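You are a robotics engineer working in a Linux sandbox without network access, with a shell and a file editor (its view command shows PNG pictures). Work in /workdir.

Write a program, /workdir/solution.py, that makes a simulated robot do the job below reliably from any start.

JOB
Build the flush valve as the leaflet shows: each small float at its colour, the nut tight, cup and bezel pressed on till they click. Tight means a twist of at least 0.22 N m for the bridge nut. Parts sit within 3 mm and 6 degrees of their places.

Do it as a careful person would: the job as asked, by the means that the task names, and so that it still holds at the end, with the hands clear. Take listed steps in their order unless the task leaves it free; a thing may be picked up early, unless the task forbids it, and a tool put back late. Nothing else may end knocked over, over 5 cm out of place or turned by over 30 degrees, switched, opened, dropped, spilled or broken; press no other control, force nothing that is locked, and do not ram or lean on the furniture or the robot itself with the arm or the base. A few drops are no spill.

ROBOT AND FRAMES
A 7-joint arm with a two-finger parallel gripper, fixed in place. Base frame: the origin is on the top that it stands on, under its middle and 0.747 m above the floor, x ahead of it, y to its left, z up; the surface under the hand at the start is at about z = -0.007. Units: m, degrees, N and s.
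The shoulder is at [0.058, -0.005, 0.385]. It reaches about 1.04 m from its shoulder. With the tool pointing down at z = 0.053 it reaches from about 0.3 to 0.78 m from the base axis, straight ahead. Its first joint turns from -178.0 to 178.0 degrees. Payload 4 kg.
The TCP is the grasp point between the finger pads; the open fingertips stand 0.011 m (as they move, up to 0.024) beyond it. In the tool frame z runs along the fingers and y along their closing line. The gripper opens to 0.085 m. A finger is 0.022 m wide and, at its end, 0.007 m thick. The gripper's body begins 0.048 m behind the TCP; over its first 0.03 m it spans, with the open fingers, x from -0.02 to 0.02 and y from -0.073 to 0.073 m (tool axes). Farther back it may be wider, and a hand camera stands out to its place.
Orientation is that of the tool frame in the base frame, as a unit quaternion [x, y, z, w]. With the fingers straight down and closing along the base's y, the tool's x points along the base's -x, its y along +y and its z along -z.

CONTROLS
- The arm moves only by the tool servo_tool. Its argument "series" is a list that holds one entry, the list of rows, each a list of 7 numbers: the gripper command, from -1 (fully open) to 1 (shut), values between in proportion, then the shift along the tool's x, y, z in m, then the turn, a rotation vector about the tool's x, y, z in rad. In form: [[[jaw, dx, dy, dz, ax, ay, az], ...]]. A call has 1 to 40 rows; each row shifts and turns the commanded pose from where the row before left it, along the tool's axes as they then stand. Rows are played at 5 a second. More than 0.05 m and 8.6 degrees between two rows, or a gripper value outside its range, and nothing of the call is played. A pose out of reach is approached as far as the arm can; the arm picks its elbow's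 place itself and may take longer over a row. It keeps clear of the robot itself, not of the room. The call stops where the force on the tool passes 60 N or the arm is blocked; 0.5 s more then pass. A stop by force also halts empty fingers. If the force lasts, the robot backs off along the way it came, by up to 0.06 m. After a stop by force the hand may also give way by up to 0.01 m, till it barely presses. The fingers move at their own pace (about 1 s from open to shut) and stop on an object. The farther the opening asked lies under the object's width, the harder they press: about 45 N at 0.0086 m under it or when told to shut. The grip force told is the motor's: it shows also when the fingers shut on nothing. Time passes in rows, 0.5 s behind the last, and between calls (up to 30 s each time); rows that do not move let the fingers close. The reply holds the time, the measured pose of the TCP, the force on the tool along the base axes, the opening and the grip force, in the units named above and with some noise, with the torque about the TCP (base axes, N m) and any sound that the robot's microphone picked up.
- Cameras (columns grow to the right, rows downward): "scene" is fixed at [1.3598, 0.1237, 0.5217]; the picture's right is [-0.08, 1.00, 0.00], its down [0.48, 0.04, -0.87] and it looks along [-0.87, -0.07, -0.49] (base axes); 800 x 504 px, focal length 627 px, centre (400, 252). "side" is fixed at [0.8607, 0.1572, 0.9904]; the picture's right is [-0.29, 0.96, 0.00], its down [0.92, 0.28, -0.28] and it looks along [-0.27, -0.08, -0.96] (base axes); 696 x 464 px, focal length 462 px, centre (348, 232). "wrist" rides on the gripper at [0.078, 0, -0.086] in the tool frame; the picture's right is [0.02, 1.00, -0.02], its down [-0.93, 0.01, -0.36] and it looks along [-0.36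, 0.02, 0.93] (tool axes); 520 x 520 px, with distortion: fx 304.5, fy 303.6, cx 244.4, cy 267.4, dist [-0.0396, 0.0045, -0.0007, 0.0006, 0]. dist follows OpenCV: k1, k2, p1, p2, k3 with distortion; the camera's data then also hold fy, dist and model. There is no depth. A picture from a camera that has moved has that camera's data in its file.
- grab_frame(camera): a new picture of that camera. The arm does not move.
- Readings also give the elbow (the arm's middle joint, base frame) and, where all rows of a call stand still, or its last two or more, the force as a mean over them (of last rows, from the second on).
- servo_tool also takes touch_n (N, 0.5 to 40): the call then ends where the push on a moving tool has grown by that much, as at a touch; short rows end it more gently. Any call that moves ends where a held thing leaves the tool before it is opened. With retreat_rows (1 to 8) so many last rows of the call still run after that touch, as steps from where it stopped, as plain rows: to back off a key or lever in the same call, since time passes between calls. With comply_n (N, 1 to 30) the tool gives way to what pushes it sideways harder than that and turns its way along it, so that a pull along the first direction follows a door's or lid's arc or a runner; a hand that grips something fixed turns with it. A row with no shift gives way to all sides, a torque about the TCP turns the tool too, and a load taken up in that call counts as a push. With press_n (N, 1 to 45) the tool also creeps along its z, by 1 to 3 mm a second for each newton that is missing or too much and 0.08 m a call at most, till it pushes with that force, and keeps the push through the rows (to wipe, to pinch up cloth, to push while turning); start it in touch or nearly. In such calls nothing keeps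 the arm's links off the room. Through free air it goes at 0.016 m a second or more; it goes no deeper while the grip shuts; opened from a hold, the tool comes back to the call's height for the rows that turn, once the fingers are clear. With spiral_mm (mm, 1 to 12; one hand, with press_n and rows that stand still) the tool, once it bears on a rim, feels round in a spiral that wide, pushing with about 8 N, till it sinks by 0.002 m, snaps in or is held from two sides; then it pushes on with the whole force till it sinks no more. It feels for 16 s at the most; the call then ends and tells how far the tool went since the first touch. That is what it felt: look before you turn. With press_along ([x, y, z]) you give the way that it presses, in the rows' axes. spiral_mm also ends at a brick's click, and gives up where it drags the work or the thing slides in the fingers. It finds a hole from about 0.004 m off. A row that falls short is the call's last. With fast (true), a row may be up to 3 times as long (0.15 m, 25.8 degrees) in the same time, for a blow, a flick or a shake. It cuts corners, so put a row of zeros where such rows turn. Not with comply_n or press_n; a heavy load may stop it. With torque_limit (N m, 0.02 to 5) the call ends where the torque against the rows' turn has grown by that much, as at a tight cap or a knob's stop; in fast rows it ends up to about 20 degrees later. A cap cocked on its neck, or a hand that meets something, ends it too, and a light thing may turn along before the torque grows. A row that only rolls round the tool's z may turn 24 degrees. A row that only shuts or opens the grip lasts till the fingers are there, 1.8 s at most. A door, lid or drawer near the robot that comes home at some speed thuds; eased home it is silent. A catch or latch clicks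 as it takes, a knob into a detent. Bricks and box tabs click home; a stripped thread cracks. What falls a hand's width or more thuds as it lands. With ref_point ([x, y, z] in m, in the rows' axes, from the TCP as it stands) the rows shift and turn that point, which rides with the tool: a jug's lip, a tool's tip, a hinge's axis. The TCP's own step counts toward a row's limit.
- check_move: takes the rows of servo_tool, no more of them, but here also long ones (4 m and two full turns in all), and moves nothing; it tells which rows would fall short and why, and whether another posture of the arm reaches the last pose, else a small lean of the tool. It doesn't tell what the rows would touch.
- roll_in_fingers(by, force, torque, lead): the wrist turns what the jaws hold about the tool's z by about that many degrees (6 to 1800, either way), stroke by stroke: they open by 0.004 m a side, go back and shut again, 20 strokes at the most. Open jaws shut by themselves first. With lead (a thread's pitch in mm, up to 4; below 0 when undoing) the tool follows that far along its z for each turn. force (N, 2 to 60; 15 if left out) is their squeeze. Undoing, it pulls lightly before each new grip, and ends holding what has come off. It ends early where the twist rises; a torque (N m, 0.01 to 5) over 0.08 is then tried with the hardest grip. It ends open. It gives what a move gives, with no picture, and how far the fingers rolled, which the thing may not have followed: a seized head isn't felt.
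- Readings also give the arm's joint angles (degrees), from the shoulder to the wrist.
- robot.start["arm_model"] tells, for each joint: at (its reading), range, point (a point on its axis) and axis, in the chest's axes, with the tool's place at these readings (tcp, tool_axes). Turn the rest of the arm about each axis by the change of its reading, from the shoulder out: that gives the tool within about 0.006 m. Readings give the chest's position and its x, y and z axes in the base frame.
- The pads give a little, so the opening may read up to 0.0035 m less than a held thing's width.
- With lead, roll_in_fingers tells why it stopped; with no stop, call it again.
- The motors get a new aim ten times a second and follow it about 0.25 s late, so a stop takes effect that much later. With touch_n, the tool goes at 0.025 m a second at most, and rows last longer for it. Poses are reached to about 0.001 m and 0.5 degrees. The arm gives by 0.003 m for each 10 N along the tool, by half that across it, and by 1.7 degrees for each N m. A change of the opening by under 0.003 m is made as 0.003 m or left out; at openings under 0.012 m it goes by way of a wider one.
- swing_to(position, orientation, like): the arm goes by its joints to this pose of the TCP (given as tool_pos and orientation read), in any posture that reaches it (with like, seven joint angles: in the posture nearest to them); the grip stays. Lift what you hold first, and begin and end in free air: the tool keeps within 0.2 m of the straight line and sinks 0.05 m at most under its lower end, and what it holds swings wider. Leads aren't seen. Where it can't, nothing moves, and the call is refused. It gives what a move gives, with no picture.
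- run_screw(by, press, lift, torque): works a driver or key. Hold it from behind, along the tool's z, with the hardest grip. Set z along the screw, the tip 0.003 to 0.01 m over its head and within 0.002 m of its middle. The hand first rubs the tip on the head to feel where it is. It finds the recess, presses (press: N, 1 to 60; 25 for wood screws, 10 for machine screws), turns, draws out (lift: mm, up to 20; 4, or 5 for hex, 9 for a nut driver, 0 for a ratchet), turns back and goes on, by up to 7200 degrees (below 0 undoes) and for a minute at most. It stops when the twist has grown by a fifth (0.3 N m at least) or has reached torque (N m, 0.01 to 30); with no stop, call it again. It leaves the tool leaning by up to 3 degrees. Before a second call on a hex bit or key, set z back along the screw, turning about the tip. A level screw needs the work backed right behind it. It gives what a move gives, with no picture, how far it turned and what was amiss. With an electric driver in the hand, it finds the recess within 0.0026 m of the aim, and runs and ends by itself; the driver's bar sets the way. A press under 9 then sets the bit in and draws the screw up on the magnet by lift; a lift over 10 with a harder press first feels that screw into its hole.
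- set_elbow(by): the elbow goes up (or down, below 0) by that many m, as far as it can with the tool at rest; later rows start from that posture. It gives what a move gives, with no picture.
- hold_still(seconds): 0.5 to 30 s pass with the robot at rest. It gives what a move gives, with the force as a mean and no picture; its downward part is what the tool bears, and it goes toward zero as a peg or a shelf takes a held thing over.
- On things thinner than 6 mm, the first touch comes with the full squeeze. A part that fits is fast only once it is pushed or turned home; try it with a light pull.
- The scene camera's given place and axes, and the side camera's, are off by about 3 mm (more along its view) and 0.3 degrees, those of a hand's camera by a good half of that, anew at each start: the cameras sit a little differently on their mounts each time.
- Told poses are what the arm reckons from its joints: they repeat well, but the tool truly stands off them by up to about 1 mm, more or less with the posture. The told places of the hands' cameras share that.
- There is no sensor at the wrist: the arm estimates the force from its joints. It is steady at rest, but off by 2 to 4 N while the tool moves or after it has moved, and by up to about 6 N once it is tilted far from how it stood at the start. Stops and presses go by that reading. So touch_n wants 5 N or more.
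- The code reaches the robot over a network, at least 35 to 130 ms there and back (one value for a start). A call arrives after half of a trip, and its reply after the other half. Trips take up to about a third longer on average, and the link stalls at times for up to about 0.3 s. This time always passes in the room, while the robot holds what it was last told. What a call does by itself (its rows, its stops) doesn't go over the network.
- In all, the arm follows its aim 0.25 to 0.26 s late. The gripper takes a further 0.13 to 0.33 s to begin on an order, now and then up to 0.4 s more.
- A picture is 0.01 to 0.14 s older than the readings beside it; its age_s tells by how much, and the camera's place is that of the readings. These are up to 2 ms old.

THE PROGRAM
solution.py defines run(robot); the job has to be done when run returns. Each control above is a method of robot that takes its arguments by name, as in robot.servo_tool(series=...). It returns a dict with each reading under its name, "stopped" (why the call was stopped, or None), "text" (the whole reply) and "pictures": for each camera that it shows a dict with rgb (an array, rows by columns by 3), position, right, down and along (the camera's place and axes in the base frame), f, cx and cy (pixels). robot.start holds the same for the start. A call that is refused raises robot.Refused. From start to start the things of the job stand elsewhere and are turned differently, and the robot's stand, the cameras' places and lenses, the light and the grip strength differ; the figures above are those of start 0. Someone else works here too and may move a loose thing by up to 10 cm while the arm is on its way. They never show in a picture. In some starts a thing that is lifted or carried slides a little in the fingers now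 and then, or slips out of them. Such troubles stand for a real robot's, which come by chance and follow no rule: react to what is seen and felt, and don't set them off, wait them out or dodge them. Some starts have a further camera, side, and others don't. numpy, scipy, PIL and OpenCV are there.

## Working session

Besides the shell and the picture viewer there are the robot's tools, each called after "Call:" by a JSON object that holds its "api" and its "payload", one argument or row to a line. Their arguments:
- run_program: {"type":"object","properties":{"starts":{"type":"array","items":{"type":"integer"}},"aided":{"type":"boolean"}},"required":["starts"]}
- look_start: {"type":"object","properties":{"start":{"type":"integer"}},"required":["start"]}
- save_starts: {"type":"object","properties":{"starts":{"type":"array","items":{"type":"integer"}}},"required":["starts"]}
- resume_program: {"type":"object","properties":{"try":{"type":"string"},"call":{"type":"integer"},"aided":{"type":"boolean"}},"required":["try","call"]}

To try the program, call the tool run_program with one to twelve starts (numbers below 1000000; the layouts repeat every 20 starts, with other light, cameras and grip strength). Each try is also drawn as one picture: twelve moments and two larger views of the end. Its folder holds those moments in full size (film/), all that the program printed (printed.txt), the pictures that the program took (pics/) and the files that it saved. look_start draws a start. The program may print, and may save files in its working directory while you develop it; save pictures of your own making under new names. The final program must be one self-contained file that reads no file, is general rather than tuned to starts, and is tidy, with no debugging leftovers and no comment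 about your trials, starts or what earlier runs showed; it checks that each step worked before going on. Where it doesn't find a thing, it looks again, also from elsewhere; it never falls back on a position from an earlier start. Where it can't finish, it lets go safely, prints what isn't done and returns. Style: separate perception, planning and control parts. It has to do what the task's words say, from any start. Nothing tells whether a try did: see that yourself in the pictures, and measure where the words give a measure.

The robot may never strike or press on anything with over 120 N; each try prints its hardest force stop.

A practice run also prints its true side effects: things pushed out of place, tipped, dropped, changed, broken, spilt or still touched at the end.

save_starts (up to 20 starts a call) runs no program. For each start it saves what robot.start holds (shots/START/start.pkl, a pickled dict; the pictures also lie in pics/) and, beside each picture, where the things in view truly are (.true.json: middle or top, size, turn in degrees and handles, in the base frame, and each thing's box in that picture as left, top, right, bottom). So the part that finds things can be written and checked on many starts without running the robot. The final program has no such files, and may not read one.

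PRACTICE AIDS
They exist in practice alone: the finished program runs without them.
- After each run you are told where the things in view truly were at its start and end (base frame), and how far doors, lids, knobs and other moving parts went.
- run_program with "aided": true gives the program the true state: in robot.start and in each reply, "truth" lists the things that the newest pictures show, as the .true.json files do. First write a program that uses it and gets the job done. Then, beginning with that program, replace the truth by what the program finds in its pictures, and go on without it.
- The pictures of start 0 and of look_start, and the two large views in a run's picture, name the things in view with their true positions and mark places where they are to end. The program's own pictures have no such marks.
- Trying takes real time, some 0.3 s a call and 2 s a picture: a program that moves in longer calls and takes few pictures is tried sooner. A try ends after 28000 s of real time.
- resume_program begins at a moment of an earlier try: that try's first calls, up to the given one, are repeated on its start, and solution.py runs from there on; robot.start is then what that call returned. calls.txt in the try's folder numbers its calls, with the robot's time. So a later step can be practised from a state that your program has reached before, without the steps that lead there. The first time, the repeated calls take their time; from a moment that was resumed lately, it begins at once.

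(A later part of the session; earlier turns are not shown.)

```bash
cd /workdir && cat src/36_grasps.py src/44_scout.py
```

```text
TILTS = np.radians([-30, -20, -10, 0, 10, 20, 30, 38, 45])
STEEP_TILTS = np.radians([-55, -50, -45, -35, 50, 55, 60, 65, 70])
PICK_GAP, RELEASE_GAP, HOVER = 6 * MM, 4 * MM, 0.08


def jaw_opening(part, grasp, gap=0.0):
    """The opening that leaves a gap beside a part. Taken from its underside, a part is held at its widest."""
    width = 2 * grasp.radius if grasp.axis[2] > 0 else part.width * MM * grasp.scale
    return min(width + 2 * gap, FULL_OPENING)


def working_hand(part, grasp, gap):
    """The room that the hand takes up between holding the part and standing open around it."""
    return np.unique(np.vstack([hand_balls(jaw_opening(part, grasp, each)) for each in (0, gap)]), axis=0)


def holding(part, scale, tilt, lean=0.0):
    """The part in the tool frame when a hand with that tilt to its axis takes it from where it rests at that lean.

    On a lying part the pads must not stand out beyond its side, which rests on the ground. A soft part
    is taken near the pads' corners, so that it bulges evenly round them.
    """
    rot, side = tool_frame(0, tilt), np.copysign(PAD_HALF_WIDTH, tilt)
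    solid = Solid(part.shape, np.zeros(3), scale=scale)
    offset = PAD_HALF_WIDTH * (np.cos(tilt) - abs(np.sin(tilt))) ** (3 if part.is_soft else 1)
    height = part.grip_height * MM * scale
    if lean > 135 * DEG:
        solid, height = solid.upside_down(), 2.5 * MM
    elif lean > 45 * DEG:
        offset = max(offset, 2 * PAD_HALF_WIDTH * np.cos(tilt) - part.width * MM * scale / 2 + 2.5 * MM, 0)
        height = min(height, solid.height - 9 * MM - offset * abs(np.tan(tilt)))
    corner = rot @ (-side, 0, tip_reach(jaw_opening(part, solid.seen_from(np.zeros(3), rot))))
    return solid.moved(corner + (np.sign(side) * offset, 0, -height)).seen_from(np.zeros(3), rot)


def tool_pose(grasp, solid):
    """The tool's pose that puts what it holds at the solid's place."""
    rot = solid.rot @ grasp.rot.T
    return solid.pos - rot @ grasp.pos, rot


def spun(part, solid, flips=False):
    """The solid turned in the ways that leave it looking the same."""
    ends = [solid] + [solid.upside_down()] * (flips and part.fits_either_way_up)
    return [end.moved(spin=end.axis * angle) for end in ends for angle in (HEADINGS if part.is_round else (0, np.pi))]


def nearest_tool_pose(part, grasp, solid, rot):
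    """Of the tool poses that put a held part at the solid's place, the one turned least from `rot`."""
    now = grasp.carried_by(np.zeros(3), rot)
    solid = max(spun(part, solid, flips=True), key=lambda each: (each.rot * now.rot).sum())
    if part.is_round:
        solid = solid.moved(spin=solid.axis * (turn_vector(now.rot @ solid.rot.T) @ solid.axis))
    return tool_pose(grasp, solid)


def sighting_spots(above, rot):
    """Two places behind a place over the valve, from which the camera sees the valve past the fingers."""
    back, aside = unit(np.cross(rot[:, 1], UP)), unit(rot[:, 1] * FLAT)
    return [above + 0.05 * back + side * 0.04 * aside for side in (-1, 1)]


def plan_placings(space, part, grasp):
    """Ways to put a held part on its post, best first.

    Each path has two places to sight the post from, the place over it and the lowest that the hand can reach.
    """
    place, reaches = space.place, []
    if grasp.axis[2] > 0:
        return []
    balls, obstacles = working_hand(part, grasp, RELEASE_GAP), place.obstacles(part, 2 * MM)
    # Squeezed out of round, a soft part rubs on the tube, so it is let go just below the shoulder.
    end = SHOULDER_TOP - 8 if part.is_soft else part.seat
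    lifts = np.linspace(1, 0, 24) ** 1.5 * (part.entry - end + 5) * MM * place.scale
    engaged = lifts <= (lifts[0] - 13 * MM if part.fastening == "loose" else 0)
    for seat in spun(part, place.seat(part, end)):
        pos, rot = tool_pose(grasp, seat)
        room = np.minimum.accumulate(space.room(pos + lifts[:, None] * UP, rot, balls, obstacles))
        lowest = min((balls_at(balls, pos, rot)[:, 2] - balls[:, 3]).min(), seat.pos[2])
        for least in (0.0, 3 * MM):
            if (engaged & (room > least)).any():
                slide, over = lifts[room > least].min(), pos + lifts[0] * UP
                sights = sighting_spots(pos + UP * (place.valve_top() + 0.02 - lowest), rot)
                reaches.append(Reach(np.array([*sights, over, pos + slide * UP]), rot, (slide / 0.035) ** 2, grasp=grasp))
    return space.rank(reaches, balls, obstacles)


def from_above(pos):
    return pos + np.linspace(HOVER, 0, 5)[:, None] * UP


def grasp_choices(part, solid):
    """Ways to hold a part, each with its cost, cheapest first: at any tilt, also higher up or off its middle."""
    stands, shifts = solid.lean < 45 * DEG, [(0, 0, 0)]
    if not part.is_round:
        shifts += [(along, 0, 0) for along in (-20, 20, -40, 40)]
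    elif stands and part.grip_height < 10 and part.shape.height > 18 * MM:
        shifts += [(0, 0, 11 - part.grip_height)]
    choices = []
    for tilt in TILTS if stands else STEEP_TILTS:
        grasp = holding(part, solid.scale, tilt, solid.lean)
        for shift in shifts:
            cost = stands * abs(tilt - part.best_tilt) / (15 * DEG) + abs(shift[0]) / 20 + shift[2] / 3
            choices.append((cost, grasp.moved(-grasp.rot @ shift * MM)))
    return sorted(choices, key=lambda choice: choice[0])


def pick_obstacles(place, part):
    return place.obstacles(part, 2 * MM if place.is_on_valve(place.loose[part]) else 8 * MM)


def plan_picks(space, part, failed):
    """Ways to take a loose part that let the hand put it on its post, or else stand it up, best first.

    Hand orientations like those that have failed before come last.
    """
    solid, options = space.place.loose[part], []
    fallen = solid.lean > 45 * DEG
    for cost, grasp in grasp_choices(part, solid):
        if options and cost > options[0].cost:
            break
        picks, poses = [], [tool_pose(grasp, each) for each in spun(part, solid, flips=fallen)]
        for gap, pinch in ((PICK_GAP, 0), (2 * MM, 2)):
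            reaches = []
            for pos, rot in poses:
                failures = sum((rot * bad).sum() > 2.8 for bad in failed)
                reaches.append(Reach(from_above(pos), rot, cost + pinch + 10 * abs(rot[2, 1]) + 3 * failures, grasp, gap))
            picks += space.rank(reaches, working_hand(part, grasp, gap), pick_obstacles(space.place, part))
        if picks:
            onward = [reach.cost for reach in plan_placings(space, part, grasp)]
            if fallen and not onward:
                onward = [reach.cost + 10 for reach in plan_set_downs(space, part, grasp, solid.middle)]
            options += [replace(pick, cost=pick.cost + onward[0]) for pick in picks if onward]
            options.sort(key=lambda option: option.cost)
    return options


def pick_is_clear(space, part, reach):
    balls = working_hand(part, reach.grasp, reach.gap)
    return space.room(reach.path, reach.rot, balls, pick_obstacles(space.place, part)).min() > -1.5 * MM


def plan_drags(space, part):
    """Ways to draw a hemmed-in part into the open, with a corner of the shut fingertips in its bore."""
    solid, obstacles = space.place.loose[part], space.place.obstacles(part)
    if solid.lean > 10 * DEG or part.post != "tube" or part is CENTRE_BUTTON or space.place.is_on_valve(solid):
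        return []
    rim, shifts = solid.to_base(solid.shape.outline(UP)[0]), grid(0.02, 0.005)
    shift = shifts[clearances(rim + shifts[:, None], 0.0, obstacles).argmax()]
    reaches = []
    for heading in HEADINGS:
        for tilt in (35 * DEG, -30 * DEG):
            rot = tool_frame(heading, tilt)
            corner = rot @ (-np.copysign(PAD_HALF_WIDTH, tilt), 0, tip_reach(0))
            pos = solid.top - 3.5 * MM * UP - corner - 1.5 * MM * unit(rot[:, 2] * FLAT)
            reaches.append(Reach(np.array([pos + HOVER * UP, pos, pos + shift]), rot))
    return space.rank(reaches, hand_balls(0), obstacles)


def fingertip_gap(part, scale):
    """The opening that sets both fingertips on a fitted part's top, clear of whatever stands out of it."""
    gaps = {CUP: 38.2, RING_BUTTON: 23, CENTRE_BUTTON: 2, BEZEL: 44.6}
    return gaps.get(part, 31 if part.post == "tube" else 10) * MM * scale


def plan_pushes(space, part, solid):
    """The fingers' opening, and ways to come down on a part that has caught on its post."""
    place, reaches, opening = space.place, [], fingertip_gap(part, space.place.scale)
    for heading, tilt in product(HEADINGS, np.array([0, 20, 38]) * DEG):
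        rot = tool_frame(heading, tilt)
        tip = rot @ (-PAD_HALF_WIDTH * np.sign(tilt), 0, tip_reach(opening))
        pos = place.seat(part).pos * FLAT + UP * solid.highest - tip
        reaches.append(Reach(np.linspace(pos * FLAT + UP * (place.valve_top() + 0.05), pos, 6), rot, 3 * tilt))
    return opening, space.rank(reaches, hand_balls(opening), place.obstacles(part, 0.0))


def plan_fastenings(space, part):
    """The fingers' opening, and ways to come down along a fitted part's axis: round the nut, or onto a rim."""
    place, rest = space.place, space.place.seat(part, part.seat + part.run)
    if part.fastening == "screwed":
        grasp = holding(part, place.scale, 0.0)
        opening, (pos, _) = jaw_opening(part, grasp, RELEASE_GAP), tool_pose(grasp, rest)
    else:
        opening = fingertip_gap(part, place.scale)
        pos = rest.top + tip_reach(opening) * UP
    above = rest.pos * FLAT + UP * (place.valve_top() + 0.05)
    reaches = [Reach(np.array([above, *sighting_spots(above, rot), pos]), rot) for rot in map(tool_frame, HEADINGS)]
    return opening, space.rank(reaches, hand_balls(opening), place.fixtures)


def resting_tilts(part, grasp):
    """Tilts of the hand at which a held part comes to stand, or else to lie, when it is let go; each with its lean."""
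    upright, tipping = np.arctan2(grasp.axis[0], -grasp.axis[2]), np.arctan2(grasp.radius, grasp.height / 2)
    tilts = [(upright, 0.0)] + [(tilt, abs(wrap(tilt - upright))) for tilt in STEEP_TILTS if abs(upright) > 50 * DEG]
    tilts = [(tilt, lean) for tilt, lean in tilts if lean < tipping]
    if tipping < 66 * DEG:
        tilts += [(wrap(upright + side * np.pi / 2), np.pi / 2) for side in (-1, 1)]
    return [(tilt, lean) for tilt, lean in tilts if abs(tilt) < 75 * DEG]


def plan_set_downs(space, part, grasp, near):
    """Ways to set a held part down on a free spot near a point, as nearly upright as the hand can."""
    place, reaches = space.place, []
    spots = [spot * FLAT + UP * place.ground(spot) for spot in near + grid(0.09, 0.03)]
    room = clearances(np.array(spots)[:, None] + 5 * MM * UP, grasp.radius + 5 * MM, place.obstacles(part))
    costs = [np.linalg.norm(spot - near) / 0.06 - free / 0.01 for spot, free in zip(spots, room)]
    for best, (tilt, lean), heading in product(np.argsort(costs)[:8], resting_tilts(part, grasp), HEADINGS[::2]):
        rot = tool_frame(heading, tilt)
        solid = grasp.carried_by(np.zeros(3), rot)
        pos = spots[best] - solid.middle + UP * (solid.highest - solid.middle[2] + MM)
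        reaches.append(Reach(from_above(pos), rot, costs[best] + lean / (5 * DEG)))
    return space.rank(reaches, np.r_[working_hand(part, grasp, PICK_GAP), hand_balls(0, grasp)], place.obstacles(part))


class Scout:
    """Looks for the things of the job and keeps the workplace up to date."""

    def __init__(self, pilot):
        self.pilot, self.place = pilot, pilot.place

    def unfitted(self):
        held = self.pilot.hold and self.pilot.hold.part
        return [part for part in PARTS if part not in self.place.fitted and part is not held]

    def survey(self):
        """Finds the body, the leaflet, the trays and the parts."""
        pilot, place = self.pilot, self.place
        pilot.rise_to(pilot.CLEAR_HEIGHT)
        side = 1 if pilot.arm.pos[1] > 0 else -1
        pictures = [self.overview(side * angle) for angle in (36 * DEG, 0, -36 * DEG)]
        body = find_body(pictures, place, REACH_AREA)
        for angle in (-side * 70 * DEG, side * 70 * DEG):
            if body is None or abs(angle - bearing(body.pos)) < 58 * DEG:
                pictures.append(self.overview(angle))
        for chosen in (pictures, *([picture] for picture in reversed(pictures))):
            body = body or find_body(chosen, place, REACH_AREA)
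        if body is None:
            raise StepFailed("the valve body is nowhere to be seen")
        place.measure_by(body)
        leaflet = find_leaflet(pictures + [Picture(pilot.arm.frame("scene"))], place.table_z)
        if leaflet is not None:
            place.fixtures.append(Obstacle(leaflet, 0.02))
        self.study_body(pictures)
        for tray, score in find_trays(TopView(pictures, REACH_AREA, place.table_z + TRAY_RIM, 6 * MM), half_turn(4), 5):
            taken = any(level_distance(tray.pos, other.pos) < 0.2 for other in place.trays)
            if score > 0.45 and not taken and len(place.loose) < len(PARTS):
                self.study_tray(tray)

    def overview(self, angle):
        outward = np.array([np.cos(angle), np.sin(angle), 0])
        return self.pilot.view(0.48 * outward + 0.57 * UP, 0.58 * outward)

    def study_body(self, overviews):
        """Measures the body from both of its long sides and reads its colour marks."""
        place = self.place
        outline = np.array([(x, y, z) for x in (-0.08, 0.08) for y, z in ((-0.06, 0), (0.06, 0), (0, 0.17))])
        for along, aside, height in ((0, 0.12, 0.33), (0, 0.13, 0.32), (0.04, 0.15, 0.3), (-0.04, 0.16, 0.3)):
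            pictures, before = [], place.body
            for side in (1, -1):
                pictures.append(self.pilot.view(place.body.to_base((along, side * aside, height)), place.body.to_base(outline)))
                self.follow_body(pictures[-1])
            if level_distance(before.pos, place.body.pos) > 8 * MM:
                continue
            body, fit = refine(place.body, pictures, across=3 * MM, height=3 * MM, growth=0.02, reaches=WIDE_REACHES)
            redder = max((read_marks(body, picture) for picture in pictures), key=abs)
            if fit.support > BODY_SHOWN and abs(redder) > 0.1:
                body, spin = gauge_body(body, overviews + pictures)
                self.pilot.mount.turn_view(spin)
                place.measure_by(body)
                place.posts.update(orange=np.sign(redder) * ROD_OFFSET, green=-np.sign(redder) * ROD_OFFSET)
                return
        raise StepFailed("the colour marks on the valve body can't be made out")

    def follow_body(self, picture):
        """Returns whether the picture shows the body where it was; if not, looks from above where it is now."""
        place, before = self.place, self.place.body
        body, fit = measure_body(place, [picture])
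        if fit.support > BODY_SHOWN and level_distance(body.pos, before.pos) < 3 * MM:
            return True
        for offset in ((0, 0, 0.42), (-0.1, 0.1, 0.45), (-0.1, -0.1, 0.55)):
            body = find_body([self.pilot.view(before.pos + offset, before.pos)], place, around(before.pos, 0.3))
            if body is not None:
                place.move_body(body)
                return False
        raise StepFailed("the valve body is no longer to be seen")

    def expect_body(self):
        """A picture from where the hand is, which has to show the body where it was."""
        picture = self.pilot.look()
        if not self.follow_body(picture):
            raise StepFailed("the valve is no longer where it was")
        return picture

    def inspect(self, part, pictures):
        """The part as it sits on its post. If the pictures leave a doubt, two more are taken."""
        place = self.place
        if not pictures or not self.follow_body(pictures[-1]):
            pictures = self.view_post(part)
        solid, fit = find_on_post(part, pictures, place)
        if fit.support < STILL_THERE or not is_seated(solid, place.seat(part), part.run):
            pictures = pictures + self.view_post(part)
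            solid, fit = find_on_post(part, pictures, place)
        seen = fit.support - colour_doubt(solid, part.colour, pictures) > 0.35
        if seen and solid.pos[2] < place.seat(part, part.entry - 3).pos[2]:
            return solid
        place.fitted.remove(part)
        place.last_seen[part] = solid.middle
        if seen:
            place.loose[part] = solid
        raise StepFailed("it is not on its post")

    def view_post(self, part):
        seat = self.place.seat(part)
        over = seat.top * FLAT + UP * (self.place.valve_top() + 0.15)
        return [self.pilot.view(over + side * 0.09 * seat.rot[:, 1], seat.top) for side in (1, -1)]

    def view_twice(self, spot, apart, height=0.29):
        """Two pictures of the table round a spot."""
        patch = spot * FLAT + grid(0.15, 0.1)
        return [self.pilot.view(spot * FLAT + side * apart / 2 + height * UP, patch) for side in (1, -1)]

    def study_tray(self, guess):
        place, area = self.place, around(guess.pos, 0.23)
        pictures = self.view_twice(guess.pos, 0.12 * guess.rot[:, 1])
        yaws = guess.yaw + np.arange(-4, 4.5) * DEG
        (tray, score), = find_trays(TopView(pictures, area, place.table_z + TRAY_RIM, 2 * MM), yaws, 1)
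        known = len(place.loose)
        place.trays.append(tray)
        update_parts(place, pictures, area, PARTS)
        if score < 0.55 or len(place.loose) <= known:
            place.trays.pop()

    def look_round(self, spot, reach):
        """A picture from where the hand is, in which the parts round a spot are checked."""
        picture = self.pilot.look()
        update_parts(self.place, [picture], around(spot, reach), self.unfitted())
        return picture

    def search(self, part):
        """Returns whether a missing part is found: where it was, on the trays or round the valve."""
        place = self.place
        start = place.last_seen.get(part, place.body.pos)
        trays = [tray.pos for tray in place.trays]
        spots = sorted([start, place.body.pos] + trays, key=lambda spot: level_distance(spot, start))
        for height, spot in product((0.29, 0.45), spots + [(tray + place.body.pos) / 2 for tray in trays]):
            with suppress(NoWay):
                pictures = self.view_twice(spot, 0.1 * unit(np.cross(UP, spot)), height)
                update_parts(place, pictures, around(spot, 0.75 * height), self.unfitted(), fallen=[part])
            if part in place.loose:
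                return True
        return False
```

```bash
cd /workdir && cat src/14_place.py src/32_space.py src/42_pilot.py src/40_arm.py
```

```text
@dataclass
class Obstacle:
    solid: Solid
    margin: float


class Workplace:
    """What is known of the things on the table."""

    def __init__(self):
        self.table_z, self.scale = -7 * MM, 1.0
        self.body, self.posts = None, {"tube": 0}
        self.loose, self.last_seen, self.fitted = {}, {}, []
        self.trays, self.fixtures = [], [Obstacle(Solid(ROBOT_STAND, np.zeros(3)), 0.02)]

    def measure_by(self, body):
        """Takes the kit's size and the table's height from the valve's body."""
        self.body, self.scale, self.table_z = body, body.scale, body.pos[2]

    def move_body(self, body):
        self.body = replace(body, pos=body.pos * FLAT + self.table_z * UP)

    def with_body(self, body):
        place = copy.copy(self)
        place.body = body
        return place

    def ground(self, point):
        """The height of what lies under a point: a tray's floor or the table."""
        in_tray = any((np.abs(tray.to_local(point)) < tray.shape.boxes.max((0, 2)))[:2].all() for tray in self.trays)
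        return self.table_z + TRAY_FLOOR * in_tray

    def seat(self, part, height=None):
        """The part on its post, at its seat or at another height."""
        spot = np.array([self.posts[part.post], 0, part.seat if height is None else height]) * MM
        return Solid(part.shape, self.body.to_base(spot), self.body.rot, self.scale)

    def is_on_valve(self, solid):
        return self.body.distance(solid.middle[None])[0] < 0.02 and solid.middle[2] > self.table_z + 0.03

    def valve(self):
        return ([self.body] if self.body else []) + [self.seat(part) for part in self.fitted]

    def valve_top(self):
        return max(solid.top[2] for solid in self.valve())

    def valve_range(self):
        """The room in which the valve stands even if someone has pushed it aside."""
        if self.body is None:
            return []
        top = self.valve_top() - self.body.pos[2]
        return [Obstacle(Solid(turned((0, 170, 0, ROD_TOP * self.scale), (0, 130, 0, top / MM)), self.body.pos), 0.0)]

    def obstacles(self, without=None, valve_margin=8 * MM):
        return (self.fixtures + [Obstacle(tray, 0.5 * MM) for tray in self.trays]
                + [Obstacle(solid, valve_margin) for solid in self.valve()]
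                + [Obstacle(solid, 3 * MM) for part, solid in self.loose.items() if part is not without])


TRAVEL_STEP, TRAVEL_TURN, LEAST_SLACK, AMPLE_ROOM = 0.025, 7 * DEG, 1.5 * DEG, 0.02


def fill_with_balls(shape):
    """Balls (x, y, z, radius) that fill a shape's boxes, with bare points on their corners."""
    balls = []
    for box in shape.boxes:
        radius = (box[:, 1] - box[:, 0]).min() / 2
        ticks = [np.linspace(low + radius, high - radius, int(np.ceil((high - low - 2 * radius) / radius / 1.6 - 1e-6)) + 1)
                 for low, high in box]
        for spots, size in ((ticks, radius), (box, 0.0)):
            balls += [(*centre, size) for centre in np.stack(np.meshgrid(*spots), -1).reshape(-1, 3)]
    return np.array(balls).reshape(-1, 4)


def hand_balls(opening, held=None):
    """The hand, the wrist and what the fingers hold, as balls in the tool frame."""
    balls = [fill_with_balls(Shape(boxes=HAND_BOXES + finger_boxes(opening))),
             [(0, 0, -z, 0.042 if z < 0.26 else 0.055) for z in np.arange(0.115, 0.33, 0.025)]]
    if held is not None:
        rim = held.to_base(held.shape.outline(-UP)[0][::3])
        balls.append(np.c_[rim, np.zeros(len(rim))])
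    return np.vstack(balls)


def clearances(centres, radii, obstacles):
    """For each set of balls (first axis), the least room beyond the obstacles' margins."""
    radii, points = np.broadcast_to(radii, centres.shape[:-1]).ravel(), centres.reshape(-1, 3)
    room, lows, highs = np.full(len(points), AMPLE_ROOM), points.T - radii, points.T + radii
    for obstacle in obstacles:
        low, high = obstacle.solid.bounds(obstacle.margin + AMPLE_ROOM)
        near = np.flatnonzero(np.all([(highs[k] > low[k]) & (lows[k] < high[k]) for k in range(3)], 0))
        if len(near):
            room[near] = np.minimum(room[near], obstacle.solid.distance(points[near]) - radii[near] - obstacle.margin)
    return room.reshape(len(centres), -1).min(1)


def balls_at(balls, pos, rot):
    """The balls' centres with the tool at each pose."""
    return pos[..., None, :] + balls[:, :3] @ np.swapaxes(rot, -1, -2)


def straight(start, end, rot):
    """Poses along a line, without the first."""
    spots = np.linspace(start, end, 2 + int(np.linalg.norm(end - start) / TRAVEL_STEP))[1:]
    return spots, np.tile(rot, (len(spots), 1, 1))


def arc(start, start_rot, end, end_rot, long_way):
    """Poses round the base from one pose to another, without the first; the hand turns the short or the long way."""
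    round_base, turning = bearing(end) - bearing(start), heading_of(end_rot) - heading_of(start_rot)
    twist = wrap(turning - round_base)
    sweep = round_base + twist - long_way * np.copysign(2 * np.pi, twist)
    lean = turn_vector(turn(-UP * turning) @ end_rot @ start_rot.T)
    radii = np.hypot(*start[:2]), np.hypot(*end[:2])
    length = np.linalg.norm([max(radii) * round_base, radii[1] - radii[0], end[2] - start[2]])
    shares = np.linspace(0, 1, 2 + int(max(length / TRAVEL_STEP, (abs(sweep) + np.linalg.norm(lean)) / TRAVEL_TURN)))[1:]
    radius, angle, z = (np.array([radii[0], bearing(start), start[2]])
                        + np.outer(shares, [radii[1] - radii[0], round_base, end[2] - start[2]])).T
    return (np.c_[radius * np.cos(angle), radius * np.sin(angle), z],
            np.array([turn(UP * sweep * share) @ turn(lean * share) @ start_rot for share in shares]))


@dataclass
class Reach:
    """Places that the TCP visits in turn with one orientation. `way` holds the poses that lead to the first."""
    path: np.ndarray
    rot: np.ndarray
    cost: float = 0.0
    grasp: Solid = None
    gap: float = 0.0
    way: tuple = None


class Space:
    """Tells where the arm can be, and how it gets there, without touching the things of the workplace."""

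    FOREARM_RADIUS = 0.055
    EASY_RADIUS = 0.55

    def __init__(self, kinematics, place):
        self.kinematics, self.place = kinematics, place

    def room(self, pos, rot, balls, obstacles):
        centres = balls_at(balls, pos, rot)
        lowest = (centres[..., 2] - balls[:, 3]).reshape(len(centres), -1).min(1)
        return np.where(lowest < self.place.table_z, -1.0, clearances(centres, balls[:, 3], obstacles))

    def rank(self, reaches, balls, obstacles):
        """The reaches that are clear and within the joints' ranges, cheapest first."""
        if not reaches:
            return []
        paths, rots = np.array([r.path for r in reaches]), np.array([r.rot for r in reaches])
        room = self.room(paths, rots[:, None], balls, obstacles)
        slack = np.min([self.kinematics.best_slack(paths[:, stage], rots) for stage in range(paths.shape[1])], 0)
        cost = (np.array([r.cost for r in reaches]) + 6 * np.exp(-np.maximum(room, 0) / (4 * MM))
                + 4 * np.exp(-np.maximum(slack, 0) / (6 * DEG)))
        return [replace(reaches[k], cost=cost[k]) for k in np.argsort(cost) if room[k] > 0 and slack[k] > LEAST_SLACK]

    def ways(self, pos, rot, reach, balls):
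        """Ways for the hand that go up, across and down to a reach, lowest first.

        Across, they pass over wherever the valve may have been pushed to meanwhile.
        """
        goal, obstacles = reach.path[0], self.place.obstacles()
        allowed = np.minimum(self.room(np.array([pos, goal]), np.array([rot, reach.rot]), balls, obstacles) - 2 * MM, 0)
        for level in self.place.table_z + np.array([0.0, 0.16, 0.2, 0.23, 0.26, 0.3, 0.35, 0.42]):
            for pull in (0.0, 1.5):
                tops = []
                for end in (pos, goal):
                    rise = max(level - end[2], 0)
                    tops.append(end + rise * UP + min(pull * rise, 1) * (self.EASY_RADIUS * unit(end * FLAT) - end * FLAT))
                up, down = straight(pos, tops[0], rot), straight(tops[1], goal, reach.rot)
                if any(self.room(*leg, balls, obstacles).min() < least for leg, least in zip((up, down), allowed)):
                    continue
                for long_way in (False, True):
                    across = arc(tops[0], rot, tops[1], reach.rot, long_way)
                    if self.room(*across, balls, obstacles + self.place.valve_range()).min() > 5 * MM:
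                        yield tuple(np.concatenate(column) for column in zip(up, across, down))

    def route(self, arm, reaches, balls):
        """The best of the reaches that the arm can get to and go through from where it is, with its way."""
        options = []
        for reach in reaches[:24]:
            if options and reach.cost > min(option.cost for option in options) - 0.8:
                break
            ways = list(islice(self.ways(arm.aim_pos, arm.aim_rot, reach, balls), 6))
            runs = [(np.r_[spots, reach.path], np.r_[rots, [reach.rot] * len(reach.path)]) for spots, rots in ways]
            for way, (postures, arrived) in zip(ways, self.kinematics.trace(arm.joints, runs)):
                slack = self.kinematics.slack(postures)
                forearm = clearances(self.kinematics.forearm_points(postures), self.FOREARM_RADIUS, self.place.obstacles())
                if arrived and slack.min() > min(LEAST_SLACK, slack[0]) - DEG and forearm.min() >= min(0, forearm[0]):
                    strain = len(way[0]) / 60 + 0.5 * (np.abs(postures[-1, 2::2]).max() / (120 * DEG)) ** 4
                    options.append(replace(reach, way=way, cost=reach.cost + strain))
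        return min(options, key=lambda option: option.cost, default=None)

    def postures_over(self, reaches, height, balls):
        """Poses high over the reaches, each with a posture from which the arm has a way to them."""
        for reach in reaches[:12]:
            pos = self.EASY_RADIUS * unit(reach.path[0] * FLAT) + height * UP
            for joints, arrived in zip(*self.kinematics.postures(pos[None], reach.rot[None])):
                arm = SimpleNamespace(aim_pos=pos, aim_rot=reach.rot, joints=joints)
                if arrived and self.kinematics.slack(joints[None])[0] > 0 and self.route(arm, [reach], balls):
                    yield pos, reach.rot, joints


class PartLost(StepFailed):
    """The part is no longer between the fingers."""


class NoWay(StepFailed):
    """The hand can't get to where it is wanted."""


class Pilot:
    """Takes the hand, with its camera and whatever it holds, safely about the workplace."""

    CLEAR_HEIGHT = 0.4

    def __init__(self, robot):
        self.arm, self.place, self.hold = Arm(robot), Workplace(), None
        self.space = Space(Kinematics(robot.start), self.place)
        self.mount = CameraMount(robot.start["pictures"]["wrist"], self.arm)
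        self.mount.measure_by_pads(robot.start["pictures"]["wrist"], self.arm.opening)

    def held(self):
        return self.hold.solid.carried_by(self.arm.pos, self.arm.rot)

    def look(self):
        """A picture from the hand's camera. A held part is checked in it."""
        data = self.arm.frame("wrist")
        if self.arm.opening > FULL_OPENING - 0.6 * MM and self.place.body is None:
            self.mount.measure_by_pads(data, self.arm.opening)
        picture = self.mount.picture(data, self.arm)
        if self.hold:
            if self.grip_is_empty() or not self.hold.follow(picture):
                self.place.last_seen[self.hold.part], self.hold = self.held().middle, None
                self.arm.call("hold_still", seconds=2)
                raise PartLost("it slipped out of the fingers")
            picture.held = self.hold.solid.carried_by(picture.hand.pos, picture.hand.rot)
        return picture

    def grip_is_empty(self):
        return self.arm.opening < jaw_opening(self.hold.part, self.hold.solid) - 7 * MM

    def carry_out(self, motion):
        """Runs a motion and returns whether the way was free.

        The robot halts when the load on its fingers fades. That may be a lost part, but also the soft seal
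        giving way or the fingertips coming off a rim, so the motion goes on if nothing is missing.
        """
        for _ in range(4):
            free, halted = motion(), self.arm.let_go
            if self.hold and (halted or self.grip_is_empty()):
                self.look()
            if not halted:
                break
        return free

    def expect_free(self, motion):
        if not self.carry_out(motion):
            raise StepFailed(f"the arm was stopped ({self.arm.reply['stopped']})")

    def feel(self, pos, step, force=7):
        """Moves until something is touched. Returns whether the way was free."""
        return self.carry_out(lambda: self.arm.move(pos, step=step, touch_n=force))

    def move(self, pos, rot=None, step=TRAVEL_STEP):
        self.expect_free(lambda: self.arm.move(pos, rot, step))

    def follow(self, way):
        spots, rots = way

        def onward():
            away = np.linalg.norm(spots - self.arm.aim_pos, axis=1) + 0.1 * np.linalg.norm(rots - self.arm.aim_rot, axis=(1, 2))
            first = away.argmin() if self.arm.let_go else 0
            return self.arm.follow(spots[first:], rots[first:])

        self.expect_free(onward)

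    def rise_to(self, z, step=TRAVEL_STEP):
        if z > self.arm.aim_pos[2]:
            self.move(self.arm.aim_pos * FLAT + UP * z, step=step)

    def settle(self, pos, rot, sway=4 * MM):
        """Brings the fingertips, or the underside of what they hold, exactly to their place for a pose of the tool.

        The joints stick a little, but alike on the same way, so it comes the same way again with its aim corrected.
        """
        point = self.hold.solid.pos if self.hold else UP * tip_reach(self.arm.opening)
        way = np.outer([1, 1, 0, 0, 0, 0], sway * unit(np.cross(UP, pos))) + np.outer([6, 6, 6, 6, 3, 0], MM * UP)
        aim = pos
        for gain in (1.0, 0.6, 0.6, 0.5, 0.5):
            self.follow((aim + way, np.array([rot] * len(way))))
            miss = FLAT * (self.arm.pos - pos + (self.arm.rot - rot) @ point)
            if np.linalg.norm(miss) < 0.28 * MM:
                return
            aim = aim - gain * miss

    def travel(self, reaches):
        """Goes to the start of the best of the reaches that the arm can get to, and returns that one."""
        if not reaches:
            raise NoWay("there is no room for the hand")
        balls = hand_balls(self.arm.opening, self.hold and self.hold.solid)
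        reach = self.space.route(self.arm, reaches, balls)
        if reach is None:
            self.change_posture(reaches, balls)
            reach = self.space.route(self.arm, reaches, balls)
        if reach is None:
            raise NoWay("the arm has no way there")
        self.follow(reach.way)
        return reach

    def change_posture(self, reaches, balls):
        """High over the table, swings the arm into a posture from which one of the reaches can be had."""
        self.go_clear()
        for pos, rot, joints in self.space.postures_over(reaches, self.CLEAR_HEIGHT, balls):
            if self.carry_out(lambda: self.arm.swing(pos, rot, joints)):
                break

    def go_clear(self):
        """Takes the hand high over the table."""
        spot = Space.EASY_RADIUS * unit(self.arm.pos * FLAT) + UP * self.CLEAR_HEIGHT
        headings = heading_of(self.arm.rot) + np.array([0, 30, -30, 60, -60]) * DEG
        reaches = [Reach(spot[None], tool_frame(heading, 10 * DEG)) for heading in headings]
        reach = self.space.route(self.arm, reaches, hand_balls(self.arm.opening, self.hold and self.hold.solid))
        if reach is None:
            self.rise_to(self.CLEAR_HEIGHT)
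        else:
            self.follow(reach.way)

    def view(self, eye, points):
        """A picture of the points from `eye` or, where the camera can't be there, from higher up and nearer in."""
        easy = Space.EASY_RADIUS * unit(eye * FLAT) + UP * max(eye[2], 0.5)
        for share in (0.0, 0.2, 0.5, 1.0):
            reaches = plan_views(self.space, self.mount, eye + share * (easy - eye), np.atleast_2d(points))
            if len(reaches) > 2:
                break
        self.travel(reaches)
        if self.hold is None and self.arm.jaw > -1:
            self.arm.grip(FULL_OPENING)
        return self.look()


# ======================================================================================================
# Control
# ======================================================================================================

class StepFailed(Exception):
    """A step did not work out."""


class Arm:
    """The robot's controls in the base frame. `pos` and `rot` are measured, `aim_pos` and `aim_rot` commanded."""

    MAX_ROWS = 40

    def __init__(self, robot):
        self.robot, self.jaw, self.clicked = robot, -1.0, False
        self.read(robot.start)
        self.aim_pos, self.aim_rot = self.pos, self.rot

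    def read(self, reply):
        self.reply = reply
        self.pos, self.rot = np.array(reply["tool_pos"], float), Rotation.from_quat(reply["orientation"]).as_matrix()
        self.joints, self.force = np.radians(reply["joint angles"]), np.array(reply["force"], float)
        self.opening, self.squeeze = reply["gripper_width"], reply["finger_force"]
        self.let_go = "left the tool" in (reply.get("stopped") or "")
        self.clicked |= "snap" in (reply.get("heard") or "")

    def call(self, control, **arguments):
        """Runs a control. Where the tool ends away from its aim, the next move starts from where it is."""
        self.read(getattr(self.robot, control)(**arguments))
        if self.reply["stopped"] or np.linalg.norm(self.pos - self.aim_pos) > 1.6 * MM:
            self.aim_pos = self.pos
        if np.linalg.norm(turn_vector(self.rot.T @ self.aim_rot)) > 0.8 * DEG:
            self.aim_rot = self.rot
        return self.reply

    def play(self, rows, **options):
        return self.call("servo_tool", series=[[[self.jaw, *map(float, row)] for row in rows]], **options)

    def follow(self, spots, rots, rest=1, **options):
        """Takes the tool through poses, one a row. Returns whether it went without being stopped."""
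        for first in range(0, len(spots), self.MAX_ROWS - rest):
            rows = []
            for pos, rot in islice(zip(spots, rots), first, first + self.MAX_ROWS - rest):
                rows.append([*((pos - self.aim_pos) @ self.aim_rot), *turn_vector(self.aim_rot.T @ rot)])
                self.aim_pos, self.aim_rot = pos, rot
            if self.play(rows + [[0] * 6] * rest, **options)["stopped"]:
                return False
        return True

    def move(self, pos, rot=None, step=TRAVEL_STEP, **options):
        """Moves the tool in a straight line, `step` a row."""
        spin = np.zeros(3) if rot is None else turn_vector(self.aim_rot.T @ rot)
        count = 1 + int(max(np.linalg.norm(pos - self.aim_pos) / step, np.linalg.norm(spin) / TRAVEL_TURN))
        rots = [self.aim_rot @ turn(spin * (k + 1) / count) for k in range(count)]
        return self.follow(np.linspace(self.aim_pos, pos, count + 1)[1:], rots, **options)

    def grip(self, opening):
        self.jaw = float(np.clip(1 - 2 * opening / FULL_OPENING, -1, 1))
        self.play([[0] * 6])

    def swing(self, pos, rot, joints):
        """Goes to a pose by the joints. Returns whether it got there."""
        try:
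            self.call("swing_to", position=pos.tolist(), orientation=Rotation.from_matrix(rot).as_quat().tolist(),
                      like=np.degrees(joints).tolist())
        except self.robot.Refused:
            return False
        if not self.reply["stopped"]:
            self.aim_pos, self.aim_rot = pos, rot
        return not self.reply["stopped"]

    def frame(self, camera):
        return self.robot.grab_frame(camera=camera)["pictures"][camera]
```

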